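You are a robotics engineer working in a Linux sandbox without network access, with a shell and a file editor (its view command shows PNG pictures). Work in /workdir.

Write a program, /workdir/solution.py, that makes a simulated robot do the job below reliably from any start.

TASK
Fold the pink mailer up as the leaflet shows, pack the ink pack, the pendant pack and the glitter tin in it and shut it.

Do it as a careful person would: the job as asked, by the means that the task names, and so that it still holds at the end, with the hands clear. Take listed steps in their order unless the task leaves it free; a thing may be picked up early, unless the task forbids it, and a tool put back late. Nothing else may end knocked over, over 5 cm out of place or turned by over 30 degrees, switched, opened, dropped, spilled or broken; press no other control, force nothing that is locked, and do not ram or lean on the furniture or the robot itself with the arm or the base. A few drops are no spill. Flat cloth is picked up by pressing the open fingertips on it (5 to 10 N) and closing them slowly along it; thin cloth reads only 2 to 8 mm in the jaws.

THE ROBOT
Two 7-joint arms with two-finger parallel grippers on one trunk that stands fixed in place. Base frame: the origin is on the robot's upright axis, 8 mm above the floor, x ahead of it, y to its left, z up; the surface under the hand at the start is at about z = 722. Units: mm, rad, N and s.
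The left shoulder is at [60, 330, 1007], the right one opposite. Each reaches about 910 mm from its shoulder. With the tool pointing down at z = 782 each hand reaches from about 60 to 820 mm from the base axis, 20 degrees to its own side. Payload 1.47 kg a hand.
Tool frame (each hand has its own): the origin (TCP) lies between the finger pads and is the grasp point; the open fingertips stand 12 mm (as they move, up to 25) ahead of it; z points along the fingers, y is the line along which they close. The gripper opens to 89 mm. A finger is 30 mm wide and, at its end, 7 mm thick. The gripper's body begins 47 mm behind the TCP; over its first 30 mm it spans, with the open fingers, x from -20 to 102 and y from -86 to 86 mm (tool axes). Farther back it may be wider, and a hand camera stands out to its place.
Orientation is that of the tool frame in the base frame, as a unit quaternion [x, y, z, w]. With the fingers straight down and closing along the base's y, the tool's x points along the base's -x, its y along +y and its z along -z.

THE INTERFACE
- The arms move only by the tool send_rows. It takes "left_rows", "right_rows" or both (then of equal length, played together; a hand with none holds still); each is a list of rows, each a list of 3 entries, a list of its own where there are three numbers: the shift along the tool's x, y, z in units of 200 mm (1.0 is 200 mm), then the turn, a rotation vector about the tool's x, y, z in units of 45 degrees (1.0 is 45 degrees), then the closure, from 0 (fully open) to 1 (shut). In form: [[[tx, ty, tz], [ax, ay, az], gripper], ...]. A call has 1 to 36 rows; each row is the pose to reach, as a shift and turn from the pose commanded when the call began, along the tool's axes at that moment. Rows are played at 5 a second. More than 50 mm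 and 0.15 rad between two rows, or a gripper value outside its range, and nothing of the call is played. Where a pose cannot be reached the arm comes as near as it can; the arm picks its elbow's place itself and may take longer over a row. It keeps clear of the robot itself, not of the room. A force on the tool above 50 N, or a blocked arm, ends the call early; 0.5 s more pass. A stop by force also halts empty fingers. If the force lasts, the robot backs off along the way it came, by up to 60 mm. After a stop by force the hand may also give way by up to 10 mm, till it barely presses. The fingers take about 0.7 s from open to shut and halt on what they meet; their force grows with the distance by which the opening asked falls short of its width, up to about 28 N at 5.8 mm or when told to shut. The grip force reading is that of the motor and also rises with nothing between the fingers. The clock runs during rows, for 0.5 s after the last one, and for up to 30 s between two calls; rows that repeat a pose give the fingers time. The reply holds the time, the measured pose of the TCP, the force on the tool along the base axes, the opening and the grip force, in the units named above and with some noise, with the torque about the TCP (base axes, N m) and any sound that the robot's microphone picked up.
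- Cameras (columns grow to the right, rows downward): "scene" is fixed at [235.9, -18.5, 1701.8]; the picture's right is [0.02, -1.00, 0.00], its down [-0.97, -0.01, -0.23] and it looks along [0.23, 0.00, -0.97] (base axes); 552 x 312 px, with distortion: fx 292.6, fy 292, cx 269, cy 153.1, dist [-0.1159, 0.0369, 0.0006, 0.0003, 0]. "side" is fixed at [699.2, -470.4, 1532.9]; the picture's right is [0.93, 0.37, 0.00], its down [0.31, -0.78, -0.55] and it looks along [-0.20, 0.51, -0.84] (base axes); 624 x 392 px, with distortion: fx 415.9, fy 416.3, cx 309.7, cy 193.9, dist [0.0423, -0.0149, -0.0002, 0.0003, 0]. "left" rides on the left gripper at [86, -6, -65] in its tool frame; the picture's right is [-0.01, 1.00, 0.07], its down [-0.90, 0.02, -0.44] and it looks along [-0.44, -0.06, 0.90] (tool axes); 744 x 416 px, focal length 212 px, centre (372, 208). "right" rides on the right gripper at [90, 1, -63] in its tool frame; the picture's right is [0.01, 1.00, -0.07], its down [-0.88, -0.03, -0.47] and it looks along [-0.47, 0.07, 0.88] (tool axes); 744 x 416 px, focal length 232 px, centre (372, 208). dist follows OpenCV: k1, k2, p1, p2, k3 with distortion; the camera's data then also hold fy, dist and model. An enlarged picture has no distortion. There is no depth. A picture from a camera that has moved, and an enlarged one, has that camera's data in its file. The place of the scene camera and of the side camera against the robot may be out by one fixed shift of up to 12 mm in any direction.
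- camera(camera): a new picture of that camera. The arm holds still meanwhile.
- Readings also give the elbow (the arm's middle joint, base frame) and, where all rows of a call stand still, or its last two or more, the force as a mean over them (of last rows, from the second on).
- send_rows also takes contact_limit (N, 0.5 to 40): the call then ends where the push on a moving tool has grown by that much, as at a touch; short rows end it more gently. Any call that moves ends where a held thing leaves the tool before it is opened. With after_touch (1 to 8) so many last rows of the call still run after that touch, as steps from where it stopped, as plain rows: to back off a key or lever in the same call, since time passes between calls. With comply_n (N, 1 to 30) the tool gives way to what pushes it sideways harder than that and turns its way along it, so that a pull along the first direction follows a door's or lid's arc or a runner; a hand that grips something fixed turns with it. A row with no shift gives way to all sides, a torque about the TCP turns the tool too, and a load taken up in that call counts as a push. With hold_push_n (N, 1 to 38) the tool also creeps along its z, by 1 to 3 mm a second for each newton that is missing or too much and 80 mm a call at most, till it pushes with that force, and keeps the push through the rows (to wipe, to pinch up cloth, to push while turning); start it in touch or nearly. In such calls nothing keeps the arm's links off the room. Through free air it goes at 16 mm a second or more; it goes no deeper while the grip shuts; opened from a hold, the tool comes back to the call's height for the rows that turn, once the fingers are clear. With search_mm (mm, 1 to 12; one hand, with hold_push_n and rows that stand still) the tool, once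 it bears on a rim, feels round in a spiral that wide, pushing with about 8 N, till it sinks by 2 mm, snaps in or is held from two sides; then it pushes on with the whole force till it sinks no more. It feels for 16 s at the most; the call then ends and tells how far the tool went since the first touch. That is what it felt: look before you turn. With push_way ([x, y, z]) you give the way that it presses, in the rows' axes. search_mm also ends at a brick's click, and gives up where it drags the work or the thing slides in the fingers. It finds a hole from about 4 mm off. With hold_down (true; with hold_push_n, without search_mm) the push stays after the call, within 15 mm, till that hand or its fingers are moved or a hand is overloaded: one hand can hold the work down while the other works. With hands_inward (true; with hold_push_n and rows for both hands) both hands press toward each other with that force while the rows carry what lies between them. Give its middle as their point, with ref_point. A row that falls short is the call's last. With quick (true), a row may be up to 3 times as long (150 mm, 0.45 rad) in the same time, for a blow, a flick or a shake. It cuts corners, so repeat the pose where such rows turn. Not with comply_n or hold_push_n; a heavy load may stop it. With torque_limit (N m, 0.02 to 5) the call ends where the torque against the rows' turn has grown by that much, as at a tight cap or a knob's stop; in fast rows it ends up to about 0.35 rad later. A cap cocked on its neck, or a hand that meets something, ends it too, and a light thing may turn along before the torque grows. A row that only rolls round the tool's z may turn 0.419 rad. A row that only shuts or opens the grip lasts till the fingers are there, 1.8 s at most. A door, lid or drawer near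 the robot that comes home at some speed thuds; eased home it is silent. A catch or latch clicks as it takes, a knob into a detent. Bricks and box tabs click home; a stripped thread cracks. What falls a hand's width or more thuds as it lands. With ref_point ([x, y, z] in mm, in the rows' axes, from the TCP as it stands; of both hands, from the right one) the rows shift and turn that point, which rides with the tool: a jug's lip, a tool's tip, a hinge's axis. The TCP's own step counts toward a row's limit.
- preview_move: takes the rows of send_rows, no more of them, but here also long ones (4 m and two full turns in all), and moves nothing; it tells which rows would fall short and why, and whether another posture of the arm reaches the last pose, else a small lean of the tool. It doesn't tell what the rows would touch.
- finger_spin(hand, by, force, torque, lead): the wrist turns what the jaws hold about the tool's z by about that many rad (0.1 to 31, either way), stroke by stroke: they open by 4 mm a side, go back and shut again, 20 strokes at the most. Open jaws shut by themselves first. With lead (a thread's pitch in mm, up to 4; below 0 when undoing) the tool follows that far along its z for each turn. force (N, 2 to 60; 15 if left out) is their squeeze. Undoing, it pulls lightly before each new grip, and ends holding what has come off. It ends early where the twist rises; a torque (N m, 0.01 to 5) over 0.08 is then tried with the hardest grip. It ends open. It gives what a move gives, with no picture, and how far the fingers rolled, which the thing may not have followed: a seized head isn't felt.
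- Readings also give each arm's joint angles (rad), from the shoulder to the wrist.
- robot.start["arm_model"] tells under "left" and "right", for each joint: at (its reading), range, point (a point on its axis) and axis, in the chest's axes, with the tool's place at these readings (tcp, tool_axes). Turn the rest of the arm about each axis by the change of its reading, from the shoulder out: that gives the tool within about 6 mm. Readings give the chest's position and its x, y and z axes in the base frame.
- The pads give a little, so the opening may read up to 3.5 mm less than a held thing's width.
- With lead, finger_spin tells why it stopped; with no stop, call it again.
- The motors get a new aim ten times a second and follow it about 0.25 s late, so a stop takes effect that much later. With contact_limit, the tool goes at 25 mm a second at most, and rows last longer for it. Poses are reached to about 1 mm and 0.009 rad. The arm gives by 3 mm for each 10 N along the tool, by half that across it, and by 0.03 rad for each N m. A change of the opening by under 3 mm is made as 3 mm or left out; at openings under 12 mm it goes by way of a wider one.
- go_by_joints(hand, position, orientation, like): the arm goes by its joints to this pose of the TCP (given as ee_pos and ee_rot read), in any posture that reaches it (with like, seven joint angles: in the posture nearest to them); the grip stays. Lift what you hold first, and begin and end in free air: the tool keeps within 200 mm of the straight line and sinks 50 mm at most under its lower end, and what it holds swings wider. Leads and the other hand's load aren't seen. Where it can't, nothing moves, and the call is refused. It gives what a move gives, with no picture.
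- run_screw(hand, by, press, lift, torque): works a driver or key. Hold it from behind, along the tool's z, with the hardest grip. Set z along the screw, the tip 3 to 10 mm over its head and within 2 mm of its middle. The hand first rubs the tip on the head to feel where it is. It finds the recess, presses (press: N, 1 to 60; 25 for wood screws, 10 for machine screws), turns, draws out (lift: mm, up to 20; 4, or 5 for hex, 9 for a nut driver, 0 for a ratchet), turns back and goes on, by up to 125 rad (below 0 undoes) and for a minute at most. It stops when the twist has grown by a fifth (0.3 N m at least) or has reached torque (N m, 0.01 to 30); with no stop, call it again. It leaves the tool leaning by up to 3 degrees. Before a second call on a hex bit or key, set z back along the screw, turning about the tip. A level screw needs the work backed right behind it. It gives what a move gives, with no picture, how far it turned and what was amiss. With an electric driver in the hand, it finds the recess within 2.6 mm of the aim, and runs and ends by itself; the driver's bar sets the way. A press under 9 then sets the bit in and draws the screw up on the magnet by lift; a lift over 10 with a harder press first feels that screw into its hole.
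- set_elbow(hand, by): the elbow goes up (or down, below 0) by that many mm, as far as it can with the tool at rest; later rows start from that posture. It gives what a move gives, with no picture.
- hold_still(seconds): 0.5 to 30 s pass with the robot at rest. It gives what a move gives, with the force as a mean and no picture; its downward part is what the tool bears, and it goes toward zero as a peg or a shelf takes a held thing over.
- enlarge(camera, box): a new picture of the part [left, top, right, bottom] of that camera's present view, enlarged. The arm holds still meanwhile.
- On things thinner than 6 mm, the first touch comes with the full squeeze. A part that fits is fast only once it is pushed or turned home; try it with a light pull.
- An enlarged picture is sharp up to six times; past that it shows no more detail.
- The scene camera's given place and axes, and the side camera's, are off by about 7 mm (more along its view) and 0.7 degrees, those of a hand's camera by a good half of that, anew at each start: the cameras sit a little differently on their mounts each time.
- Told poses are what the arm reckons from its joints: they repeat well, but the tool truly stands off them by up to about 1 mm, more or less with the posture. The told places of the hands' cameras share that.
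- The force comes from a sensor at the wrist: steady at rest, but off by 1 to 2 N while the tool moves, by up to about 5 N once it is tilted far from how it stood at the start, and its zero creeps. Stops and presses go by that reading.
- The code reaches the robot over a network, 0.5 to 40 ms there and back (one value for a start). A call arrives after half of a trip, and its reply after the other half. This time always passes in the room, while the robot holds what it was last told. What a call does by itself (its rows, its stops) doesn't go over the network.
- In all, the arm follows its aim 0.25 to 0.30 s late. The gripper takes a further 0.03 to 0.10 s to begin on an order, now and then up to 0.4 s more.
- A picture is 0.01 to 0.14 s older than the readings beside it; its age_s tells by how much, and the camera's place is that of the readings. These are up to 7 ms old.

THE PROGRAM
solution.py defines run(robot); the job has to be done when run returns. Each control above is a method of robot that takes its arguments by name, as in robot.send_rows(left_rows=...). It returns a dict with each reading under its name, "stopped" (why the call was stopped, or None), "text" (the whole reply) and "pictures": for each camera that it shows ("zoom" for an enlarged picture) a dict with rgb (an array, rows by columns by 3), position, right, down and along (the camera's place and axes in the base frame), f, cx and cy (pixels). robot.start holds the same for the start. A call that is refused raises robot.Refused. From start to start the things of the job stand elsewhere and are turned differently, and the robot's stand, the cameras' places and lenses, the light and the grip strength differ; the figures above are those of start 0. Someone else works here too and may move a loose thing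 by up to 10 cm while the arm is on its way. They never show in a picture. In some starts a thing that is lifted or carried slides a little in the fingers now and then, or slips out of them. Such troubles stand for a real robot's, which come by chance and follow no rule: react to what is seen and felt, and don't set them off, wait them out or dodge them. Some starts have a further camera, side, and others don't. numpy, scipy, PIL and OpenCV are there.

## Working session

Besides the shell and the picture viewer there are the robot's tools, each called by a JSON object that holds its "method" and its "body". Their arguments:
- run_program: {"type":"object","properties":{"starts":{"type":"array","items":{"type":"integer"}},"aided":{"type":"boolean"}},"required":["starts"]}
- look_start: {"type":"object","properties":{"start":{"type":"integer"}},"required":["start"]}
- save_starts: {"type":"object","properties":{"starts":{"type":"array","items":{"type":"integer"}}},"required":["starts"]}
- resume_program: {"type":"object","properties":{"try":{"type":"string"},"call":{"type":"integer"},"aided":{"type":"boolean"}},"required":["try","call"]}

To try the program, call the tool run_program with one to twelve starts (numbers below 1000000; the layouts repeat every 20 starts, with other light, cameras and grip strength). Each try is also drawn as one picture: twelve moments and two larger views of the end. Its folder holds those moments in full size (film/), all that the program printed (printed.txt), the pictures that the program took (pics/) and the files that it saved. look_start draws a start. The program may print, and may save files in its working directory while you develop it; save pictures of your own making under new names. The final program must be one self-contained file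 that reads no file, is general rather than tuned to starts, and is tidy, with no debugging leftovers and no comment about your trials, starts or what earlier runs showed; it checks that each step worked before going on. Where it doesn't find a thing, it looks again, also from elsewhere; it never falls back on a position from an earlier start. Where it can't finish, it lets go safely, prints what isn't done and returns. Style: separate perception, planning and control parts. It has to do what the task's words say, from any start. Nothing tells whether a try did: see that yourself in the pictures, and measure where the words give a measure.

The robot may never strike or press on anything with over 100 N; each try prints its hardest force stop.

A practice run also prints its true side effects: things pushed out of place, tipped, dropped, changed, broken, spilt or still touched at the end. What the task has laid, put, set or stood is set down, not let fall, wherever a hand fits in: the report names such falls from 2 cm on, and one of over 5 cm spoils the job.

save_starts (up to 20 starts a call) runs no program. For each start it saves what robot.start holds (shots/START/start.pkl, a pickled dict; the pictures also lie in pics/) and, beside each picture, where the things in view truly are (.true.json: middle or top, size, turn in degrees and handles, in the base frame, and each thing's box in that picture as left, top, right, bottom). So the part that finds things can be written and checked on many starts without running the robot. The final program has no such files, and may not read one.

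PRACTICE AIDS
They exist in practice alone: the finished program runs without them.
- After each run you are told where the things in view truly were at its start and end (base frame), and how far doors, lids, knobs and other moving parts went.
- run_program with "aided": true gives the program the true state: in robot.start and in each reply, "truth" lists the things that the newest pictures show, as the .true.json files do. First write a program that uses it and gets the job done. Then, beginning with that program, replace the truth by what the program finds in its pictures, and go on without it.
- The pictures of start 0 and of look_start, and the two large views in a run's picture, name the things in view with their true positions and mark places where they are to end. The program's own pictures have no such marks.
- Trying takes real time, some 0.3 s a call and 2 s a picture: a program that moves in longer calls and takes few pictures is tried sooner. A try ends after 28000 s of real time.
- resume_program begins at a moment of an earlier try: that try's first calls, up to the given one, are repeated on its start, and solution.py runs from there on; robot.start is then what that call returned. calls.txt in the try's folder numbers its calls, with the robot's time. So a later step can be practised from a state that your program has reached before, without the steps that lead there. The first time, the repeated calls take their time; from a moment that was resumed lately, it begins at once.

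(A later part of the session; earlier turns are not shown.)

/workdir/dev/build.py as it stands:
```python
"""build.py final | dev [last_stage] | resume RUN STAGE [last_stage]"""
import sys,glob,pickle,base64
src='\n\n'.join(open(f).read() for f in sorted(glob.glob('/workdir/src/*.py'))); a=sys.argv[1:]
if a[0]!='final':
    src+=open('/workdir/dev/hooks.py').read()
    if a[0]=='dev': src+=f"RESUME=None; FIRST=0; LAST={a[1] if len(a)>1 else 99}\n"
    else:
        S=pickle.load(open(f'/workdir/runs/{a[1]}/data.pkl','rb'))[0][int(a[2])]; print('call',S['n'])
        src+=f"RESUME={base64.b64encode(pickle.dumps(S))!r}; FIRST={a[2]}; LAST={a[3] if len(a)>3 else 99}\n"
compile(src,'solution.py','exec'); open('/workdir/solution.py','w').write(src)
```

{"method": "run_program", "body": {"starts": [344,76,72,56], "aided": true}}

```text
start 344: the program ran to its end; ended at 157 s after 135 calls; force stops 0; side effects: none; picture: runs/077_start344/film.png
truly, at the start (base frame, mm): pink mailer middle [388.0, 39.0, 727.0], turned -99.0 degrees; ink pack middle [688.0, -196.0, 735.0], turned -159.0 degrees; pink mailer inside top [392.0, 39.0, 729.0], turned -99.0 degrees; pendant pack middle [757.0, 174.0, 734.0], turned -101.0 degrees; glitter tin middle [656.0, 224.0, 734.0], turned -130.0 degrees; pink mailer left inner wall middle [424.0, 258.0, 727.0], turned to 0.0 degrees (shut 90.0, open 0.0); pink mailer left wall top middle [418.0, 222.0, 727.0], turned to 0.0 degrees (shut 90.0, open 0.0); pink mailer left outer wall middle [412.0, 185.0, 727.0], turned to 0.0 degrees (shut 90.0, open 0.0); pink mailer left back ear middle [514.0, 163.0, 727.0], turned to 0.0 degrees (shut 90.0, open 0.0); pink mailer right back ear middle [468.0, -118.0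, 727.0], turned to 0.0 degrees (shut 90.0, open 0.0); pink mailer right wall top middle [359.0, -143.0, 727.0], turned to 0.0 degrees (shut 90.0, open 0.0); pink mailer right outer wall middle [365.0, -106.0, 727.0], turned to 0.0 degrees (shut 90.0, open 0.0); pink mailer right inner wall middle [353.0, -179.0, 727.0], turned to 0.0 degrees (shut 90.0, open 0.0); pink mailer left front ear middle [309.0, 197.0, 727.0], turned to -0.0 degrees (shut 90.0, open 0.0); pink mailer right lid wing middle [576.0, -121.0, 727.0], turned to 0.0 degrees (shut 90.0, open 0.0); pink mailer left lid wing middle [618.0, 131.0, 727.0], turned to 0.0 degrees (shut 90.0, open 0.0)
truly, at the end (base frame, mm): pink mailer middle [414.0, 26.0, 727.0], turned -100.0 degrees; ink pack middle [688.0, -196.0, 735.0], turned -159.0 degrees; pink mailer inside top [418.0, 25.0, 729.0], turned -100.0 degrees; pendant pack middle [757.0, 174.0, 734.0], turned -101.0 degrees; glitter tin middle [656.0, 224.0, 734.0], turned -130.0 degrees; pink mailer left front ear middle [355.0, 181.0, 757.0], turned to -2.5 degrees (shut 90.0, open 0.0); pink mailer front wall middle [331.0, 41.0, 759.0], turned to 68.2 degrees (shut 90.0, open 0.0); pink mailer left outer wall middle [440.0, 171.0, 728.0], turned to 0.5 degrees (shut 90.0, open 0.0); pink mailer left wall top middle [446.0, 208.0, 728.0], turned to -0.0 degrees (shut 90.0, open 0.0); pink mailer left inner wall middle [452.0, 244.0, 728.0], turned to -0.0 degrees (shut 90.0, open 0.0); pink mailer right inner wall middle [375.0, -192.0, 728.0], turned to -0.0 degrees (shut 90.0, open 0.0); pink mailer right wall top middle [382.0, -156.0, 728.0], turned to 0.0 degrees (shut 90.0, open 0.0); pink mailer right front ear middle [305.0, -99.0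, 757.0], turned to -2.5 degrees (shut 90.0, open 0.0); pink mailer left back ear middle [537.0, 149.0, 743.0], turned to 0.2 degrees (shut 90.0, open 0.0); pink mailer right outer wall middle [388.0, -119.0, 728.0], turned to 0.4 degrees (shut 90.0, open 0.0); pink mailer back wall middle [514.0, 8.0, 744.0], turned to 28.6 degrees (shut 90.0, open 0.0)
truly, parts that move: pink mailer left inner wall turns from 90 (shut) to 0 (open) degrees: 0 at the start, 0 to 0 on the way, -0 at the end; pink mailer left wall top turns from 90 (shut) to 0 (open) degrees: 0 at the start, 0 to 0 on the way, -0 at the end; pink mailer left outer wall turns from 90 (shut) to 0 (open) degrees: 0 at the start, 0 to 0.8 on the way, 0.5 at the end; pink mailer left back ear turns from 90 (shut) to 0 (open) degrees: 0 at the start, 0 to 0.2 on the way, 0.2 at the end; pink mailer right back ear turns from 90 (shut) to 0 (open) degrees: 0 at the start, 0 to 0.1 on the way, 0.1 at the end; pink mailer right wall top turns from 90 (shut) to 0 (open) degrees: 0 at the start, 0 to 0 on the way, 0 at the end; pink mailer right outer wall turns from 90 (shut) to 0 (open) degrees: 0 at the start, 0 to 1.3 on the way, 0.4 at the end; pink mailer right inner wall turns from 90 (shut) to 0 (open) degrees: 0 at the start, 0 to 0 on the way, -0 at the end

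start 76: the program ran to its end; ended at 158 s after 136 calls; force stops 0; side effects: none; picture: runs/077_start76/film.png
truly, at the start (base frame, mm): pink mailer middle [356.0, -7.0, 725.0], turned -91.0 degrees; ink pack middle [666.0, -235.0, 732.0], turned -160.0 degrees; pink mailer inside top [360.0, -7.0, 726.0], turned -91.0 degrees; pendant pack middle [704.0, 206.0, 732.0], turned 21.0 degrees; glitter tin middle [727.0, 114.0, 731.0], turned 80.0 degrees; pink mailer right back ear middle [457.0, -152.0, 725.0], turned to 0.0 degrees (shut 90.0, open 0.0); pink mailer right outer wall middle [353.0, -155.0, 725.0], turned to 0.0 degrees (shut 90.0, open 0.0); pink mailer right wall top middle [352.0, -192.0, 725.0], turned to 0.0 degrees (shut 90.0, open 0.0); pink mailer right lid wing middle [564.0, -139.0, 725.0], turned to 0.0 degrees (shut 90.0, open 0.0); pink mailer right inner wall middle [351.0, -229.0, 725.0], turned to 0.0 degrees (shut 90.0, open 0.0); pink mailer back wall middle [461.0, -9.0, 725.0], turned to -0.0 degrees (shut 90.0, open 0.0); pink mailer left inner wall middle [360.0, 214.0, 725.0], turned to 0.0 degrees (shut 90.0, open 0.0); pink mailer left wall top middle [359.0, 178.0, 725.0], turned to 0.0 degrees (shut 90.0, open 0.0); pink mailer left outer wall middle [359.0, 140.0, 725.0], turned to 0.0 degrees (shut 90.0, open 0.0); pink mailer left back ear middle [463.0, 133.0, 725.0], turned to 0.0 degrees (shut 90.0, open 0.0); pink mailer lid middle [565.0, -12.0, 725.0], turned to -0.0 degrees (shut 90.0, open 0.0)
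truly, at the end (base frame, mm): pink mailer middle [402.0, -13.0, 725.0], turned -92.0 degrees; ink pack middle [666.0, -235.0, 732.0], turned -160.0 degrees; pink mailer inside top [406.0, -13.0, 727.0], turned -92.0 degrees; pendant pack middle [704.0, 206.0, 732.0], turned 21.0 degrees; glitter tin middle [727.0, 114.0, 731.0], turned 80.0 degrees; pink mailer left front ear middle [323.0, 132.0, 755.0], turned to -2.3 degrees (shut 90.0, open 0.0); pink mailer front wall middle [319.0, -10.0, 756.0], turned to 68.7 degrees (shut 90.0, open 0.0); pink mailer left outer wall middle [407.0, 134.0, 725.0], turned to 0.1 degrees (shut 90.0, open 0.0); pink mailer left wall top middle [409.0, 172.0, 725.0], turned to -0.0 degrees (shut 90.0, open 0.0); pink mailer left inner wall middle [410.0, 208.0, 725.0], turned to -0.0 degrees (shut 90.0, open 0.0); pink mailer right inner wall middle [394.0, -235.0, 725.0], turned to -0.0 degrees (shut 90.0, open 0.0); pink mailer right front ear middle [313.0, -152.0, 755.0], turned to -2.3 degrees (shut 90.0, open 0.0); pink mailer right wall top middle [396.0, -198.0, 725.0], turned to -0.0 degrees (shut 90.0, open 0.0); pink mailer left back ear middle [508.0, 126.0, 740.0], turned to 0.2 degrees (shut 90.0, open 0.0); pink mailer right outer wall middle [397.0, -161.0, 725.0], turned to 0.0 degrees (shut 90.0, open 0.0); pink mailer back wall middle [504.0, -17.0, 740.0], turned to 26.9 degrees (shut 90.0, open 0.0)
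truly, parts that move: pink mailer right back ear turns from 90 (shut) to 0 (open) degrees: 0 at the start, 0 to 0.1 on the way, 0.1 at the end; pink mailer right outer wall turns from 90 (shut) to 0 (open) degrees: 0 at the start, 0 to 1.3 on the way, 0 at the end; pink mailer right wall top turns from 90 (shut) to 0 (open) degrees: 0 at the start, 0 to 0 on the way, -0 at the end; pink mailer right lid wing turns from 90 (shut) to 0 (open) degrees: 0 at the start, 0 to 0.1 on the way, 0.1 at the end; pink mailer right inner wall turns from 90 (shut) to 0 (open) degrees: 0 at the start, 0 to 0 on the way, -0 at the end; pink mailer back wall turns from 90 (shut) to 0 (open) degrees: -0 at the start, -0 to 80.8 on the way, 26.9 at the end; pink mailer left inner wall turns from 90 (shut) to 0 (open) degrees: 0 at the start, 0 to 0 on the way, -0 at the end; pink mailer left wall top turns from 90 (shut) to 0 (open) degrees: 0 at the start, 0 to 0 on the way, -0 at the end

start 72: the program ran to its end; ended at 123 s after 100 calls; force stops 0; side effects: none; picture: runs/077_start72/film.png
truly, at the start (base frame, mm): pink mailer middle [407.0, 116.0, 737.0], turned -109.0 degrees; ink pack middle [611.0, -226.0, 744.0], turned 167.0 degrees; pink mailer inside top [411.0, 114.0, 738.0], turned -109.0 degrees; pendant pack middle [766.0, 129.0, 744.0], turned -89.0 degrees; glitter tin middle [607.0, 272.0, 743.0], turned -94.0 degrees; pink mailer right back ear middle [458.0, -53.0, 737.0], turned to 0.0 degrees (shut 90.0, open 0.0); pink mailer right lid wing middle [564.0, -75.0, 737.0], turned to 0.0 degrees (shut 90.0, open 0.0); pink mailer right outer wall middle [358.0, -23.0, 737.0], turned to 0.0 degrees (shut 90.0, open 0.0); pink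 mailer right wall top middle [346.0, -59.0, 737.0], turned to 0.0 degrees (shut 90.0, open 0.0); pink mailer right inner wall middle [334.0, -93.0, 737.0], turned to 0.0 degrees (shut 90.0, open 0.0); pink mailer back wall middle [507.0, 81.0, 737.0], turned to -0.0 degrees (shut 90.0, open 0.0); pink mailer left front ear middle [356.0, 285.0, 737.0], turned to -0.0 degrees (shut 90.0, open 0.0); pink mailer lid middle [605.0, 46.0, 737.0], turned to -0.0 degrees (shut 90.0, open 0.0); pink mailer left outer wall middle [456.0, 255.0, 737.0], turned to 0.0 degrees (shut 90.0, open 0.0); pink mailer left wall top middle [469.0, 290.0, 737.0], turned to 0.0 degrees (shut 90.0, open 0.0); pink mailer left inner wall middle [481.0, 325.0, 737.0], turned to 0.0 degrees (shut 90.0, open 0.0)
truly, at the end (base frame, mm): pink mailer middle [411.0, 111.0, 737.0], turned -110.0 degrees; ink pack middle [611.0, -226.0, 744.0], turned 167.0 degrees; pink mailer inside top [415.0, 110.0, 738.0], turned -110.0 degrees; pendant pack middle [766.0, 129.0, 744.0], turned -89.0 degrees; glitter tin middle [607.0, 272.0, 743.0], turned -94.0 degrees; pink mailer left front ear middle [380.0, 274.0, 767.0], turned to -0.7 degrees (shut 90.0, open 0.0); pink mailer front wall middle [332.0, 140.0, 768.0], turned to 67.5 degrees (shut 90.0, open 0.0); pink mailer left outer wall middle [461.0, 250.0, 737.0], turned to 0.4 degrees (shut 90.0, open 0.0); pink mailer left wall top middle [473.0, 286.0, 737.0], turned to -0.0 degrees (shut 90.0, open 0.0); pink mailer right inner wall middle [337.0, -97.0, 737.0], turned to -0.0 degrees (shut 90.0, open 0.0); pink mailer left inner wall middle [486.0, 320.0, 737.0], turned to -0.0 degrees (shut 90.0, open 0.0); pink mailer right wall top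 middle [349.0, -63.0, 737.0], turned to -0.0 degrees (shut 90.0, open 0.0); pink mailer right front ear middle [284.0, 6.0, 767.0], turned to -0.7 degrees (shut 90.0, open 0.0); pink mailer left back ear middle [554.0, 212.0, 752.0], turned to 0.1 degrees (shut 90.0, open 0.0); pink mailer right outer wall middle [362.0, -28.0, 737.0], turned to 0.4 degrees (shut 90.0, open 0.0); pink mailer back wall middle [507.0, 77.0, 753.0], turned to 28.7 degrees (shut 90.0, open 0.0)
truly, parts that move: pink mailer right back ear turns from 90 (shut) to 0 (open) degrees: 0 at the start, 0 to 0.2 on the way, 0.2 at the end; pink mailer right lid wing turns from 90 (shut) to 0 (open) degrees: 0 at the start, 0 to 0.2 on the way, 0.2 at the end; pink mailer right outer wall turns from 90 (shut) to 0 (open) degrees: 0 at the start, 0 to 1.2 on the way, 0.4 at the end; pink mailer right wall top turns from 90 (shut) to 0 (open) degrees: 0 at the start, 0 to 0 on the way, -0 at the end; pink mailer right inner wall turns from 90 (shut) to 0 (open) degrees: 0 at the start, 0 to 0 on the way, -0 at the end; pink mailer back wall turns from 90 (shut) to 0 (open) degrees: -0 at the start, -0 to 81.1 on the way, 28.7 at the end; pink mailer left front ear turns from 90 (shut) to 0 (open) degrees: -0 at the start, -9.4 to -0 on the way, -0.7 at the end; pink mailer lid turns from 90 (shut) to 0 (open) degrees: -0 at the start, -0 to 0.4 on the way, 0.4 at the end

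start 56: the program ran to its end; ended at 128 s after 103 calls; force stops 0; side effects: none; picture: runs/077_start56/film.png
truly, at the start (base frame, mm): pink mailer middle [356.0, -7.0, 725.0], turned -91.0 degrees; ink pack middle [666.0, -235.0, 732.0], turned -160.0 degrees; pink mailer inside top [360.0, -7.0, 726.0], turned -91.0 degrees; pendant pack middle [704.0, 206.0, 732.0], turned 21.0 degrees; glitter tin middle [727.0, 114.0, 731.0], turned 80.0 degrees; pink mailer left back ear middle [463.0, 133.0, 725.0], turned to 0.0 degrees (shut 90.0, open 0.0); pink mailer left inner wall middle [360.0, 214.0, 725.0], turned to 0.0 degrees (shut 90.0, open 0.0); hardener bottle middle [661.0, -455.0, 799.0], turned -148.0 degrees; pink mailer left wall top middle [359.0, 178.0, 725.0], turned to 0.0 degrees (shut 90.0, open 0.0); pink mailer left outer wall middle [359.0, 140.0, 725.0], turned to 0.0 degrees (shut 90.0, open 0.0); pink mailer right lid wing middle [564.0, -139.0, 725.0], turned to 0.0 degrees (shut 90.0, open 0.0); resin bottle middle [785.0, -380.0, 799.0], turned 3.0 degrees; pink mailer left lid wing middle [569.0, 116.0, 725.0], turned to 0.0 degrees (shut 90.0, open 0.0); pink mailer right back ear middle [457.0, -152.0, 725.0], turned to 0.0 degrees (shut 90.0, open 0.0); pink mailer left front ear middle [254.0, 137.0, 725.0], turned to -0.0 degrees (shut 90.0, open 0.0); pink mailer back wall middle [461.0, -9.0, 725.0], turned to -0.0 degrees (shut 90.0, open 0.0)
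truly, at the end (base frame, mm): pink mailer middle [387.0, -2.0, 725.0], turned -91.0 degrees; ink pack middle [666.0, -235.0, 732.0], turned -160.0 degrees; pink mailer inside top [391.0, -2.0, 727.0], turned -91.0 degrees; pendant pack middle [704.0, 206.0, 732.0], turned 21.0 degrees; glitter tin middle [727.0, 114.0, 731.0], turned 80.0 degrees; pink mailer right front ear middle [299.0, -143.0, 755.0], turned to -2.7 degrees (shut 90.0, open 0.0); pink mailer front wall middle [304.0, 0.0, 756.0], turned to 68.6 degrees (shut 90.0, open 0.0); pink mailer right outer wall middle [384.0, -150.0, 725.0], turned to 0.0 degrees (shut 90.0, open 0.0); pink mailer right wall top middle [383.0, -187.0, 725.0], turned to -0.0 degrees (shut 90.0, open 0.0); pink mailer right inner wall middle [382.0, -224.0, 725.0], turned to -0.0 degrees (shut 90.0, open 0.0); pink mailer left front ear middle [306.0, 142.0, 755.0], turned to -2.7 degrees (shut 90.0, open 0.0); pink mailer left inner wall middle [393.0, 219.0, 725.0], turned to 0.0 degrees (shut 90.0, open 0.0); pink mailer left wall top middle [392.0, 182.0, 725.0], turned to 0.0 degrees (shut 90.0, open 0.0); pink mailer right back ear middle [485.0, -147.0, 740.0], turned to 0.3 degrees (shut 90.0, open 0.0); pink mailer left outer wall middle [391.0, 145.0, 725.0], turned to 0.0 degrees (shut 90.0, open 0.0); pink mailer back wall middle [489.0, -5.0, 740.0], turned to 26.7 degrees (shut 90.0, open 0.0)
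truly, parts that move: pink mailer left back ear turns from 90 (shut) to 0 (open) degrees: 0 at the start, 0 to 0.1 on the way, 0.1 at the end; pink mailer left inner wall turns from 90 (shut) to 0 (open) degrees: 0 at the start, 0 to 0 on the way, 0 at the end; pink mailer left wall top turns from 90 (shut) to 0 (open) degrees: 0 at the start, 0 to 0 on the way, 0 at the end; pink mailer left outer wall turns from 90 (shut) to 0 (open) degrees: 0 at the start, 0 to 1.7 on the way, 0 at the end; pink mailer right lid wing turns from 90 (shut) to 0 (open) degrees: 0 at the start, 0 to 0 on the way, 0 at the end; pink mailer left lid wing turns from 90 (shut) to 0 (open) degrees: 0 at the start, 0 to 0.2 on the way, 0.2 at the end; pink mailer right back ear turns from 90 (shut) to 0 (open) degrees: 0 at the start, 0 to 0.3 on the way, 0.3 at the end; pink mailer left front ear turns from 90 (shut) to 0 (open) degrees: -0 at the start, -13.4 to -0 on the way, -2.7 at the end
```

```bash
cd /workdir && for s in 344 76 72 56; do echo == $s; grep -E "LOOK (drag_blank|lift_front_edge.*FW|survey)|#[0-9]+ drag_blank" runs/077_start$s/log.txt | cut -c1-120; done; python3 dev/build.py final; md5sum solution.py; rm -rf src_078; cp -r src src_078; grep -nE "truth|debug|pickle|open\(" solution.py
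```

```text
== 344
#18 LOOK survey 388,39,725 -9.2 err 0.2,-0.4 -0.2
  #25 drag_blank r 18,2,-4 e -8.4,-0.0,-0.5 F -8,-2,20  
  #26 drag_blank r 21,7,9 e 3.3,5.1,-9.3 F 0,0,0  
  #27 drag_blank r 18,2,26 F 0,-0,1  
#30 LOOK drag_blank c0.82 390,36,725 -9.4 err -0.8,0.2 -0.4
#54 LOOK lift_front_edge c0.69 392,36,725 -9.8 err -0.4,-0.7 0.2 FW=0/0
  #55 drag_blank r 35,2,-4 e -9.8,1.1,-0.6 F -8,0,21  
  #56 drag_blank r 38,5,7 e 2.9,3.6,-10.6 F -0,0,0 stopped in row 3 (right hand): LEFT 
  #57 drag_blank r 35,2,17 F 0,0,0  
  #58 drag_blank r 34,3,26 F 0,-0,0  
#61 LOOK drag_blank c0.81 410,30,725 -9.8 err -0.6,-0.6 0.2
#88 LOOK lift_front_edge c0.74 416,29,725 -10.4 err -0.5,-1.3 -0.4 FW=25/25
== 76
#18 LOOK survey 355,-7,722 -1.3 err -0.7,-0.4 -0.3
  #25 drag_blank r 22,3,-4 e -9.5,1.5,-0.7 F -8,-1,19  
  #26 drag_blank r 25,4,7 e 3.5,1.9,-10.9 F 0,0,0 stopped in row 3 (right hand): LEFT 
  #27 drag_blank r 22,3,18 F 0,0,0  
  #28 drag_blank r 22,2,26 F 0,0,0  
#31 LOOK drag_blank c0.84 362,-10,722 -1.5 err 0.0,0.4 -0.5
#56 LOOK lift_front_edge c0.71 363,-10,722 -1.4 err -1.0,-0.2 -0.4 FW=0/1
  #57 drag_blank r 36,2,-4 e -9.3,1.5,-0.7 F -8,2,20  
  #58 drag_blank r 40,3,9 e 3.6,1.4,-9.0 F -0,0,0 stopped in row 3 (right hand): LEFT 
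  #59 drag_blank r 36,2,18 F 0,1,0  
  #60 drag_blank r 36,1,26 F -0,0,0  
#63 LOOK drag_blank c0.80 382,-12,722 -1.4 err -0.7,-0.5 -0.4
#90 LOOK lift_front_edge c0.74 385,-12,722 -2.0 err -0.7,-0.3 -0.0 FW=19/19
== 72
#18 LOOK survey 408,116,735 -19.3 err -0.3,0.2 -0.3
  #25 drag_blank r 18,2,-3 e -9.2,-0.1,-0.1 F -8,-1,19  
  #26 drag_blank r 24,9,5 e 5.4,6.9,-13.3 F 0,-0,-0  
  #27 drag_blank r 17,3,26 F 0,-0,0  
#30 LOOK drag_blank c0.89 414,113,735 -19.3 err 0.6,1.3 -0.3
#54 LOOK lift_front_edge c0.78 415,113,735 -19.5 err 0.2,0.5 0.5 FW=25/25
== 56
#18 LOOK survey 356,-7,723 -1.1 err -0.1,0.1 -0.1
  #25 drag_blank l 24,1,-4 e -9.6,0.1,-0.8 F -9,-0,19  
  #26 drag_blank l 27,4,9 e 3.0,2.9,-8.2 F -0,-1,-1 stopped in row 3 (left hand): LEFT 
  #27 drag_blank l 24,2,18 F 0,-0,-1  
  #28 drag_blank l 23,1,25 F -0,-0,-1  
#31 LOOK drag_blank c0.82 359,-6,723 -1.1 err -0.9,-0.4 -0.1
#56 LOOK lift_front_edge c0.76 363,-6,723 -0.6 err 0.0,0.4 0.4 FW=26/27
e99cfff551555d5f97cd6f75db03d3c9  solution.py
```

{"method": "run_program", "body": {"starts": [360,361,362,363,364,365,366,367,372,376]}}

```text
start 360: the program ran to its end; ended at 564 s after 427 calls; force stops 0; side effects: none; picture: runs/078_start360/film.png
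truly, at the start (base frame, mm): pink mailer middle [375.0, 10.0, 723.0], turned -101.0 degrees; ink pack middle [628.0, -260.0, 730.0], turned 4.0 degrees; pink mailer inside top [379.0, 9.0, 725.0], turned -101.0 degrees; pendant pack middle [686.0, 146.0, 730.0], turned -130.0 degrees; glitter tin middle [639.0, 240.0, 730.0], turned 141.0 degrees; pink mailer right lid wing middle [559.0, -155.0, 723.0], turned to 0.0 degrees (shut 90.0, open 0.0); pink mailer right back ear middle [451.0, -150.0, 723.0], turned to 0.0 degrees (shut 90.0, open 0.0); pink mailer lid middle [581.0, -29.0, 723.0], turned to -0.0 degrees (shut 90.0, open 0.0); pink mailer left wall top middle [408.0, 191.0, 723.0], turned to 0.0 degrees (shut 90.0, open 0.0); pink mailer left outer wall middle [402.0, 155.0, 723.0], turned to 0.0 degrees (shut 90.0, open 0.0); pink mailer left inner wall middle [415.0, 227.0, 723.0], turned to 0.0 degrees (shut 90.0, open 0.0); pink mailer tuck flap middle [679.0, -47.0, 723.0], turned to -0.0 degrees (shut 90.0, open 0.0); pink mailer left back ear middle [503.0, 130.0, 723.0], turned to 0.0 degrees (shut 90.0, open 0.0); pink mailer back wall middle [478.0, -10.0, 723.0], turned to -0.0 degrees (shut 90.0, open 0.0); pink mailer left front ear middle [298.0, 169.0, 723.0], turned to -0.0 degrees (shut 90.0, open 0.0); pink mailer right outer wall middle [348.0, -135.0, 723.0], turned to 0.0 degrees (shut 90.0, open 0.0)
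truly, at the end (base frame, mm): pink mailer middle [425.0, -4.0, 723.0], turned -93.0 degrees; ink pack middle [420.0, -40.0, 733.0], turned -4.0 degrees; pink mailer inside top [429.0, -4.0, 725.0], turned -93.0 degrees; pendant pack middle [457.0, 28.0, 733.0], turned 177.0 degrees; glitter tin middle [398.0, 33.0, 733.0], turned 153.0 degrees; pink mailer left wall top middle [431.0, 106.0, 791.0], turned to 91.9 degrees (shut 90.0, open 0.0); pink mailer right wall top middle [419.0, -114.0, 791.0], turned to 89.3 degrees (shut 90.0, open 0.0); pink mailer left outer wall middle [432.0, 109.0, 757.0], turned to 89.6 degrees (shut 90.0, open 0.0); pink mailer left front ear middle [392.0, 108.0, 756.0], turned to 89.6 degrees (shut 90.0, open 0.0); pink mailer left inner wall middle [431.0, 102.0, 757.0], turned to 87.5 degrees (shut 90.0, open 0.0); pink mailer right outer wall middle [419.0, -118.0, 757.0], turned to 89.6 degrees (shut 90.0, open 0.0); pink mailer left lid wing middle [430.0, 94.0, 763.0], turned to 97.7 degrees (shut 90.0, open 0.0); pink mailer right front ear middle [380.0, -112.0, 756.0], turned to 89.6 degrees (shut 90.0, open 0.0); pink mailer right inner wall middle [419.0, -110.0, 758.0], turned to 90.1 degrees (shut 90.0, open 0.0); pink mailer right lid wing middle [419.0, -102.0, 763.0], turned to 98.1 degrees (shut 90.0, open 0.0); pink mailer left back ear middle [470.0, 104.0, 755.0], turned to 89.6 degrees (shut 90.0, open 0.0)
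truly, parts that move: pink mailer right lid wing turns from 90 (shut) to 0 (open) degrees: 0 at the start, 0 to 165.4 on the way, 98.1 at the end; pink mailer right back ear turns from 90 (shut) to 0 (open) degrees: 0 at the start, -10 to 164.6 on the way, 89.6 at the end; pink mailer lid turns from 90 (shut) to 0 (open) degrees: -0 at the start, -1.4 to 90.8 on the way, 90.8 at the end; pink mailer left wall top turns from 90 (shut) to 0 (open) degrees: 0 at the start, -0.2 to 99.5 on the way, 91.9 at the end; pink mailer left outer wall turns from 90 (shut) to 0 (open) degrees: 0 at the start, 0 to 90.4 on the way, 89.6 at the end; pink mailer left inner wall turns from 90 (shut) to 0 (open) degrees: 0 at the start, 0 to 108.4 on the way, 87.5 at the end; pink mailer tuck flap turns from 90 (shut) to 0 (open) degrees: -0 at the start, -0 to 130.8 on the way, 88.9 at the end; pink mailer left back ear turns from 90 (shut) to 0 (open) degrees: 0 at the start, -10 to 167.7 on the way, 89.6 at the end
The mailer is folded, packed and shut.

start 361: the program ran to its end; ended at 563 s after 424 calls; force stops 0; side effects: none; picture: runs/078_start361/film.png
truly, at the start (base frame, mm): pink mailer middle [401.0, -6.0, 729.0], turned -96.0 degrees; ink pack middle [584.0, -274.0, 737.0], turned 99.0 degrees; pink mailer inside top [405.0, -6.0, 731.0], turned -96.0 degrees; pendant pack middle [732.0, 191.0, 736.0], turned 12.0 degrees; glitter tin middle [573.0, 238.0, 736.0], turned -98.0 degrees; pink mailer right back ear middle [489.0, -159.0, 729.0], turned to 0.0 degrees (shut 90.0, open 0.0); pink mailer right outer wall middle [385.0, -153.0, 729.0], turned to 0.0 degrees (shut 90.0, open 0.0); pink mailer right wall top middle [381.0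, -190.0, 729.0], turned to 0.0 degrees (shut 90.0, open 0.0); pink mailer left inner wall middle [424.0, 214.0, 729.0], turned to 0.0 degrees (shut 90.0, open 0.0); pink mailer left wall top middle [420.0, 178.0, 729.0], turned to 0.0 degrees (shut 90.0, open 0.0); pink mailer right inner wall middle [377.0, -226.0, 729.0], turned to 0.0 degrees (shut 90.0, open 0.0); pink mailer left outer wall middle [416.0, 141.0, 729.0], turned to 0.0 degrees (shut 90.0, open 0.0); pink mailer back wall middle [506.0, -17.0, 729.0], turned to -0.0 degrees (shut 90.0, open 0.0); pink mailer right lid wing middle [597.0, -155.0, 729.0], turned to 0.0 degrees (shut 90.0, open 0.0); pink mailer left front ear middle [312.0, 147.0, 729.0], turned to -0.0 degrees (shut 90.0, open 0.0); pink mailer right front ear middle [282.0, -136.0, 729.0], turned to -0.0 degrees (shut 90.0, open 0.0)
truly, at the end (base frame, mm): pink mailer middle [434.0, -8.0, 729.0], turned -94.0 degrees; ink pack middle [425.0, -44.0, 740.0], turned 176.0 degrees; pink mailer inside top [438.0, -9.0, 731.0], turned -94.0 degrees; pendant pack middle [467.0, 23.0, 739.0], turned -4.0 degrees; glitter tin middle [409.0, 29.0, 739.0], turned -57.0 degrees; pink mailer left wall top middle [443.0, 101.0, 797.0], turned to 90.5 degrees (shut 90.0, open 0.0); pink mailer right wall top middle [426.0, -118.0, 798.0], turned to 90.1 degrees (shut 90.0, open 0.0); pink mailer left outer wall middle [443.0, 105.0, 764.0], turned to 89.6 degrees (shut 90.0, open 0.0); pink mailer left front ear middle [403.0, 104.0, 763.0], turned to 89.6 degrees (shut 90.0, open 0.0); pink mailer right outer wall middle [425.0, -122.0, 764.0], turned to 89.6 degrees (shut 90.0, open 0.0); pink mailer left inner wall middle [442.0, 98.0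, 764.0], turned to 88.9 degrees (shut 90.0, open 0.0); pink mailer left lid wing middle [441.0, 90.0, 770.0], turned to 96.7 degrees (shut 90.0, open 0.0); pink mailer right front ear middle [386.0, -115.0, 763.0], turned to 89.6 degrees (shut 90.0, open 0.0); pink mailer right inner wall middle [426.0, -115.0, 764.0], turned to 89.3 degrees (shut 90.0, open 0.0); pink mailer right lid wing middle [426.0, -106.0, 770.0], turned to 100.2 degrees (shut 90.0, open 0.0); pink mailer left back ear middle [481.0, 98.0, 762.0], turned to 89.6 degrees (shut 90.0, open 0.0)
truly, parts that move: pink mailer right back ear turns from 90 (shut) to 0 (open) degrees: 0 at the start, -11 to 163.1 on the way, 89.6 at the end; pink mailer right outer wall turns from 90 (shut) to 0 (open) degrees: 0 at the start, 0 to 90.4 on the way, 89.6 at the end; pink mailer right wall top turns from 90 (shut) to 0 (open) degrees: 0 at the start, 0 to 99.2 on the way, 90.1 at the end; pink mailer left inner wall turns from 90 (shut) to 0 (open) degrees: 0 at the start, 0 to 108.8 on the way, 88.9 at the end; pink mailer left wall top turns from 90 (shut) to 0 (open) degrees: 0 at the start, -0.2 to 99.4 on the way, 90.5 at the end; pink mailer right inner wall turns from 90 (shut) to 0 (open) degrees: 0 at the start, 0 to 107.1 on the way, 89.3 at the end; pink mailer left outer wall turns from 90 (shut) to 0 (open) degrees: 0 at the start, 0 to 90.4 on the way, 89.6 at the end; pink mailer back wall turns from 90 (shut) to 0 (open) degrees: -0 at the start, -0 to 143.1 on the way, 91.1 at the end
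The mailer is folded, packed and shut.

start 362: the program ran to its end; ended at 569 s after 433 calls; force stops 0; side effects: none; picture: runs/078_start362/film.png
truly, at the start (base frame, mm): pink mailer middle [429.0, -29.0, 737.0], turned -86.0 degrees; ink pack middle [585.0, -261.0, 744.0], turned 98.0 degrees; pink mailer inside top [433.0, -29.0, 739.0], turned -86.0 degrees; pendant pack middle [714.0, 229.0, 745.0], turned 152.0 degrees; glitter tin middle [590.0, 226.0, 744.0], turned -133.0 degrees; pink mailer right wall top middle [443.0, -213.0, 737.0], turned to 0.0 degrees (shut 90.0, open 0.0); pink mailer right back ear middle [544.0, -163.0, 737.0], turned to 0.0 degrees (shut 90.0, open 0.0); pink mailer right inner wall middle [446.0, -250.0, 737.0], turned to 0.0 degrees (shut 90.0, open 0.0); pink mailer right outer wall middle [440.0, -176.0, 737.0], turned to 0.0 degrees (shut 90.0, open 0.0); pink mailer right lid wing middle [649.0, -141.0, 737.0], turned to 0.0 degrees (shut 90.0, open 0.0); pink mailer right front ear middle [336.0, -179.0, 737.0], turned to -0.0 degrees (shut 90.0, open 0.0); pink mailer back wall middle [534.0, -21.0, 737.0], turned to -0.0 degrees (shut 90.0, open 0.0); pink mailer left inner wall middle [413.0, 192.0, 737.0], turned to 0.0 degrees (shut 90.0, open 0.0); pink mailer left wall top middle [415.0, 155.0, 737.0], turned to 0.0 degrees (shut 90.0, open 0.0); pink mailer lid middle [638.0, -13.0, 737.0], turned to -0.0 degrees (shut 90.0, open 0.0); pink mailer left outer wall middle [418.0, 118.0, 737.0], turned to 0.0 degrees (shut 90.0, open 0.0)
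truly, at the end (base frame, mm): pink mailer middle [457.0, -23.0, 737.0], turned -84.0 degrees; ink pack middle [454.0, -60.0, 747.0], turned -173.0 degrees; pink mailer inside top [461.0, -23.0, 739.0], turned -84.0 degrees; pendant pack middle [484.0, 15.0, 748.0], turned -174.0 degrees; glitter tin middle [426.0, 11.0, 747.0], turned -98.0 degrees; pink mailer right wall top middle [468.0, -133.0, 805.0], turned to 91.3 degrees (shut 90.0, open 0.0); pink mailer left wall top middle [445.0, 86.0, 805.0], turned to 89.4 degrees (shut 90.0, open 0.0); pink mailer right outer wall middle [468.0, -136.0, 772.0], turned to 89.6 degrees (shut 90.0, open 0.0); pink mailer right front ear middle [429.0, -137.0, 771.0], turned to 89.6 degrees (shut 90.0, open 0.0); pink mailer left outer wall middle [445.0, 89.0, 772.0], turned to 89.6 degrees (shut 90.0, open 0.0); pink mailer left front ear middle [406.0, 82.0, 771.0], turned to 89.6 degrees (shut 90.0, open 0.0); pink mailer right inner wall middle [468.0, -129.0, 772.0], turned to 88.0 degrees (shut 90.0, open 0.0); pink mailer right lid wing middle [466.0, -121.0, 778.0], turned to 99.5 degrees (shut 90.0, open 0.0); pink mailer left inner wall middle [446.0, 82.0, 772.0], turned to 90.0 degrees (shut 90.0, open 0.0); pink mailer left lid wing middle [446.0, 74.0, 778.0], turned to 98.9 degrees (shut 90.0, open 0.0); pink mailer right back ear middle [506.0, -129.0, 770.0], turned to 89.6 degrees (shut 90.0, open 0.0)
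truly, parts that move: pink mailer right wall top turns from 90 (shut) to 0 (open) degrees: 0 at the start, -0.2 to 99.5 on the way, 91.3 at the end; pink mailer right back ear turns from 90 (shut) to 0 (open) degrees: 0 at the start, -10 to 166.9 on the way, 89.6 at the end; pink mailer right inner wall turns from 90 (shut) to 0 (open) degrees: 0 at the start, 0 to 108.4 on the way, 88 at the end; pink mailer right outer wall turns from 90 (shut) to 0 (open) degrees: 0 at the start, 0 to 90.4 on the way, 89.6 at the end; pink mailer right lid wing turns from 90 (shut) to 0 (open) degrees: 0 at the start, -15.9 to 171.3 on the way, 99.5 at the end; pink mailer right front ear turns from 90 (shut) to 0 (open) degrees: -0 at the start, -11.4 to 169.8 on the way, 89.6 at the end; pink mailer back wall turns from 90 (shut) to 0 (open) degrees: -0 at the start, -0 to 142.6 on the way, 91.1 at the end; pink mailer left inner wall turns from 90 (shut) to 0 (open) degrees: 0 at the start, 0 to 108.5 on the way, 90 at the end
The mailer is folded, packed and shut.

start 363: the program ran to its end; ended at 567 s after 423 calls; force stops 0; side effects: none; picture: runs/078_start363/film.png
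truly, at the start (base frame, mm): pink mailer middle [425.0, 29.0, 731.0], turned -85.0 degrees; ink pack middle [694.0, -254.0, 738.0], turned 83.0 degrees; pink mailer inside top [429.0, 29.0, 733.0], turned -85.0 degrees; pendant pack middle [714.0, 266.0, 738.0], turned 150.0 degrees; glitter tin middle [537.0, 246.0, 738.0], turned -78.0 degrees; pink mailer left inner wall middle [404.0, 250.0, 731.0], turned to 0.0 degrees (shut 90.0, open 0.0); pink mailer right outer wall middle [438.0, -118.0, 731.0], turned to 0.0 degrees (shut 90.0, open 0.0); pink mailer right wall top middle [442.0, -155.0, 731.0], turned to 0.0 degrees (shut 90.0, open 0.0); pink mailer left wall top middle [407.0, 213.0, 731.0], turned to 0.0 degrees (shut 90.0, open 0.0); pink mailer right inner wall middle [445.0, -192.0, 731.0], turned to 0.0 degrees (shut 90.0, open 0.0); pink mailer left outer wall middle [411.0, 176.0, 731.0], turned to 0.0 degrees (shut 90.0, open 0.0); pink mailer left back ear middle [515.0, 180.0, 731.0], turned to 0.0 degrees (shut 90.0, open 0.0); pink mailer right back ear middle [542.0, -103.0, 731.0], turned to 0.0 degrees (shut 90.0, open 0.0); pink mailer right front ear middle [334.0, -123.0, 731.0], turned to -0.0 degrees (shut 90.0, open 0.0); pink mailer left front ear middle [307.0, 161.0, 731.0], turned to -0.0 degrees (shut 90.0, open 0.0); pink mailer left lid wing middle [623.0, 176.0, 731.0], turned to 0.0 degrees (shut 90.0, open 0.0)
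truly, at the end (base frame, mm): pink mailer middle [465.0, 37.0, 731.0], turned -84.0 degrees; ink pack middle [464.0, 1.0, 741.0], turned -174.0 degrees; pink mailer inside top [469.0, 38.0, 733.0], turned -84.0 degrees; pendant pack middle [489.0, 76.0, 741.0], turned -174.0 degrees; glitter tin middle [433.0, 71.0, 741.0], turned -12.0 degrees; pink mailer right wall top middle [477.0, -72.0, 799.0], turned to 91.1 degrees (shut 90.0, open 0.0); pink mailer left wall top middle [454.0, 147.0, 799.0], turned to 90.2 degrees (shut 90.0, open 0.0); pink mailer right outer wall middle [477.0, -76.0, 765.0], turned to 89.6 degrees (shut 90.0, open 0.0); pink mailer left outer wall middle [453.0, 150.0, 765.0], turned to 89.6 degrees (shut 90.0, open 0.0); pink mailer right front ear middle [438.0, -77.0, 764.0], turned to 89.6 degrees (shut 90.0, open 0.0); pink mailer left front ear middle [414.0, 142.0, 764.0], turned to 89.6 degrees (shut 90.0, open 0.0); pink mailer right inner wall middle [477.0, -69.0, 765.0], turned to 88.3 degrees (shut 90.0, open 0.0); pink mailer right lid wing middle [475.0, -60.0, 771.0], turned to 98.9 degrees (shut 90.0, open 0.0); pink mailer left lid wing middle [454.0, 136.0, 771.0], turned to 96.3 degrees (shut 90.0, open 0.0); pink mailer left inner wall middle [454.0, 143.0, 766.0], turned to 89.2 degrees (shut 90.0, open 0.0); pink mailer right back ear middle [515.0, -68.0, 763.0], turned to 89.6 degrees (shut 90.0, open 0.0)
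truly, parts that move: pink mailer left inner wall turns from 90 (shut) to 0 (open) degrees: 0 at the start, 0 to 107.5 on the way, 89.2 at the end; pink mailer right outer wall turns from 90 (shut) to 0 (open) degrees: 0 at the start, 0 to 90.4 on the way, 89.6 at the end; pink mailer right wall top turns from 90 (shut) to 0 (open) degrees: 0 at the start, -0.2 to 99.6 on the way, 91.1 at the end; pink mailer left wall top turns from 90 (shut) to 0 (open) degrees: 0 at the start, 0 to 96.3 on the way, 90.2 at the end; pink mailer right inner wall turns from 90 (shut) to 0 (open) degrees: 0 at the start, 0 to 108.2 on the way, 88.3 at the end; pink mailer left outer wall turns from 90 (shut) to 0 (open) degrees: 0 at the start, 0 to 90.4 on the way, 89.6 at the end; pink mailer left back ear turns from 90 (shut) to 0 (open) degrees: 0 at the start, -10.6 to 160.7 on the way, 89.6 at the end; pink mailer right back ear turns from 90 (shut) to 0 (open) degrees: 0 at the start, -10.6 to 169.2 on the way, 89.6 at the end
The mailer is folded, packed and shut.

start 364: the program ran to its end; ended at 625 s after 486 calls; force stops 0; side effects: none; picture: runs/078_start364/film.png
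truly, at the start (base frame, mm): pink mailer middle [388.0, 39.0, 727.0], turned -99.0 degrees; ink pack middle [688.0, -196.0, 735.0], turned -159.0 degrees; pink mailer inside top [392.0, 39.0, 729.0], turned -99.0 degrees; pendant pack middle [757.0, 174.0, 734.0], turned -101.0 degrees; glitter tin middle [656.0, 224.0, 734.0], turned -130.0 degrees; pink mailer right back ear middle [468.0, -118.0, 727.0], turned to 0.0 degrees (shut 90.0, open 0.0); pink mailer right lid wing middle [576.0, -121.0, 727.0], turned to 0.0 degrees (shut 90.0, open 0.0); pink mailer right inner wall middle [353.0, -179.0, 727.0], turned to 0.0 degrees (shut 90.0, open 0.0); pink mailer right wall top middle [359.0, -143.0, 727.0], turned to 0.0 degrees (shut 90.0, open 0.0); pink mailer right outer wall middle [365.0, -106.0, 727.0], turned to 0.0 degrees (shut 90.0, open 0.0); hardener bottle middle [687.0, -423.0, 802.0], turned -47.0 degrees; pink mailer lid middle [595.0, 6.0, 727.0], turned to -0.0 degrees (shut 90.0, open 0.0); pink mailer back wall middle [493.0, 22.0, 727.0], turned to -0.0 degrees (shut 90.0, open 0.0); pink mailer left wall top middle [418.0, 222.0, 727.0], turned to 0.0 degrees (shut 90.0, open 0.0); pink mailer left outer wall middle [412.0, 185.0, 727.0], turned to 0.0 degrees (shut 90.0, open 0.0); pink mailer left inner wall middle [424.0, 258.0, 727.0], turned to 0.0 degrees (shut 90.0, open 0.0)
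truly, at the end (base frame, mm): pink mailer middle [447.0, 17.0, 727.0], turned -94.0 degrees; ink pack middle [441.0, -20.0, 738.0], turned 176.0 degrees; pink mailer inside top [451.0, 17.0, 729.0], turned -94.0 degrees; pendant pack middle [478.0, 49.0, 737.0], turned -94.0 degrees; glitter tin middle [420.0, 55.0, 737.0], turned -104.0 degrees; pink mailer left wall top middle [455.0, 127.0, 795.0], turned to 92.2 degrees (shut 90.0, open 0.0); pink mailer right wall top middle [438.0, -93.0, 796.0], turned to 89.3 degrees (shut 90.0, open 0.0); pink mailer left outer wall middle [456.0, 130.0, 762.0], turned to 89.6 degrees (shut 90.0, open 0.0); pink mailer left front ear middle [416.0, 130.0, 761.0], turned to 89.6 degrees (shut 90.0, open 0.0); pink mailer right outer wall middle [438.0, -96.0, 762.0], turned to 89.6 degrees (shut 90.0, open 0.0); pink mailer left inner wall middle [455.0, 123.0, 762.0], turned to 87.2 degrees (shut 90.0, open 0.0); pink mailer left lid wing middle [454.0, 116.0, 768.0], turned to 96.9 degrees (shut 90.0, open 0.0); pink mailer right front ear middle [399.0, -90.0, 761.0], turned to 89.6 degrees (shut 90.0, open 0.0); pink mailer right inner wall middle [438.0, -89.0, 762.0], turned to 90.1 degrees (shut 90.0, open 0.0); pink mailer right lid wing middle [438.0, -81.0, 768.0], turned to 98.4 degrees (shut 90.0, open 0.0); pink mailer left back ear middle [494.0, 124.0, 760.0], turned to 89.6 degrees (shut 90.0, open 0.0)
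truly, parts that move: pink mailer right back ear turns from 90 (shut) to 0 (open) degrees: 0 at the start, -9.9 to 163.2 on the way, 89.6 at the end; pink mailer right lid wing turns from 90 (shut) to 0 (open) degrees: 0 at the start, 0 to 167.7 on the way, 98.4 at the end; pink mailer right inner wall turns from 90 (shut) to 0 (open) degrees: 0 at the start, 0 to 108.8 on the way, 90.1 at the end; pink mailer right wall top turns from 90 (shut) to 0 (open) degrees: 0 at the start, 0 to 99.4 on the way, 89.3 at the end; pink mailer right outer wall turns from 90 (shut) to 0 (open) degrees: 0 at the start, 0 to 90.4 on the way, 89.6 at the end; pink mailer lid turns from 90 (shut) to 0 (open) degrees: -0 at the start, -1.4 to 90.8 on the way, 90.8 at the end; pink mailer back wall turns from 90 (shut) to 0 (open) degrees: -0 at the start, -0 to 142.6 on the way, 91.1 at the end; pink mailer left wall top turns from 90 (shut) to 0 (open) degrees: 0 at the start, -0.2 to 99.4 on the way, 92.2 at the end
The mailer is folded, packed and shut.

start 365: the program ran to its end; ended at 558 s after 420 calls; force stops 0; side effects: none; picture: runs/078_start365/film.png
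truly, at the start (base frame, mm): pink mailer middle [405.0, -71.0, 737.0], turned -91.0 degrees; ink pack middle [552.0, -334.0, 744.0], turned -53.0 degrees; pink mailer inside top [409.0, -71.0, 738.0], turned -91.0 degrees; pendant pack middle [633.0, 235.0, 744.0], turned 128.0 degrees; glitter tin middle [505.0, 194.0, 744.0], turned -177.0 degrees; pink mailer left inner wall middle [407.0, 151.0, 737.0], turned to 0.0 degrees (shut 90.0, open 0.0); pink mailer left wall top middle [406.0, 114.0, 737.0], turned to 0.0 degrees (shut 90.0, open 0.0); pink mailer right outer wall middle [403.0, -218.0, 737.0], turned to 0.0 degrees (shut 90.0, open 0.0); pink mailer right wall top middle [403.0, -255.0, 737.0], turned to 0.0 degrees (shut 90.0, open 0.0); pink mailer left outer wall middle [406.0, 77.0, 737.0], turned to 0.0 degrees (shut 90.0, open 0.0); pink mailer right inner wall middle [403.0, -292.0, 737.0], turned to 0.0 degrees (shut 90.0, open 0.0); pink mailer left back ear middle [510.0, 71.0, 737.0], turned to 0.0 degrees (shut 90.0, open 0.0); pink mailer right back ear middle [508.0, -214.0, 737.0], turned to 0.0 degrees (shut 90.0, open 0.0); pink mailer right front ear middle [299.0, -212.0, 737.0], turned to -0.0 degrees (shut 90.0, open 0.0); pink mailer left front ear middle [302.0, 73.0, 737.0], turned to -0.0 degrees (shut 90.0, open 0.0); pink mailer back wall middle [510.0, -72.0, 737.0], turned to -0.0 degrees (shut 90.0, open 0.0)
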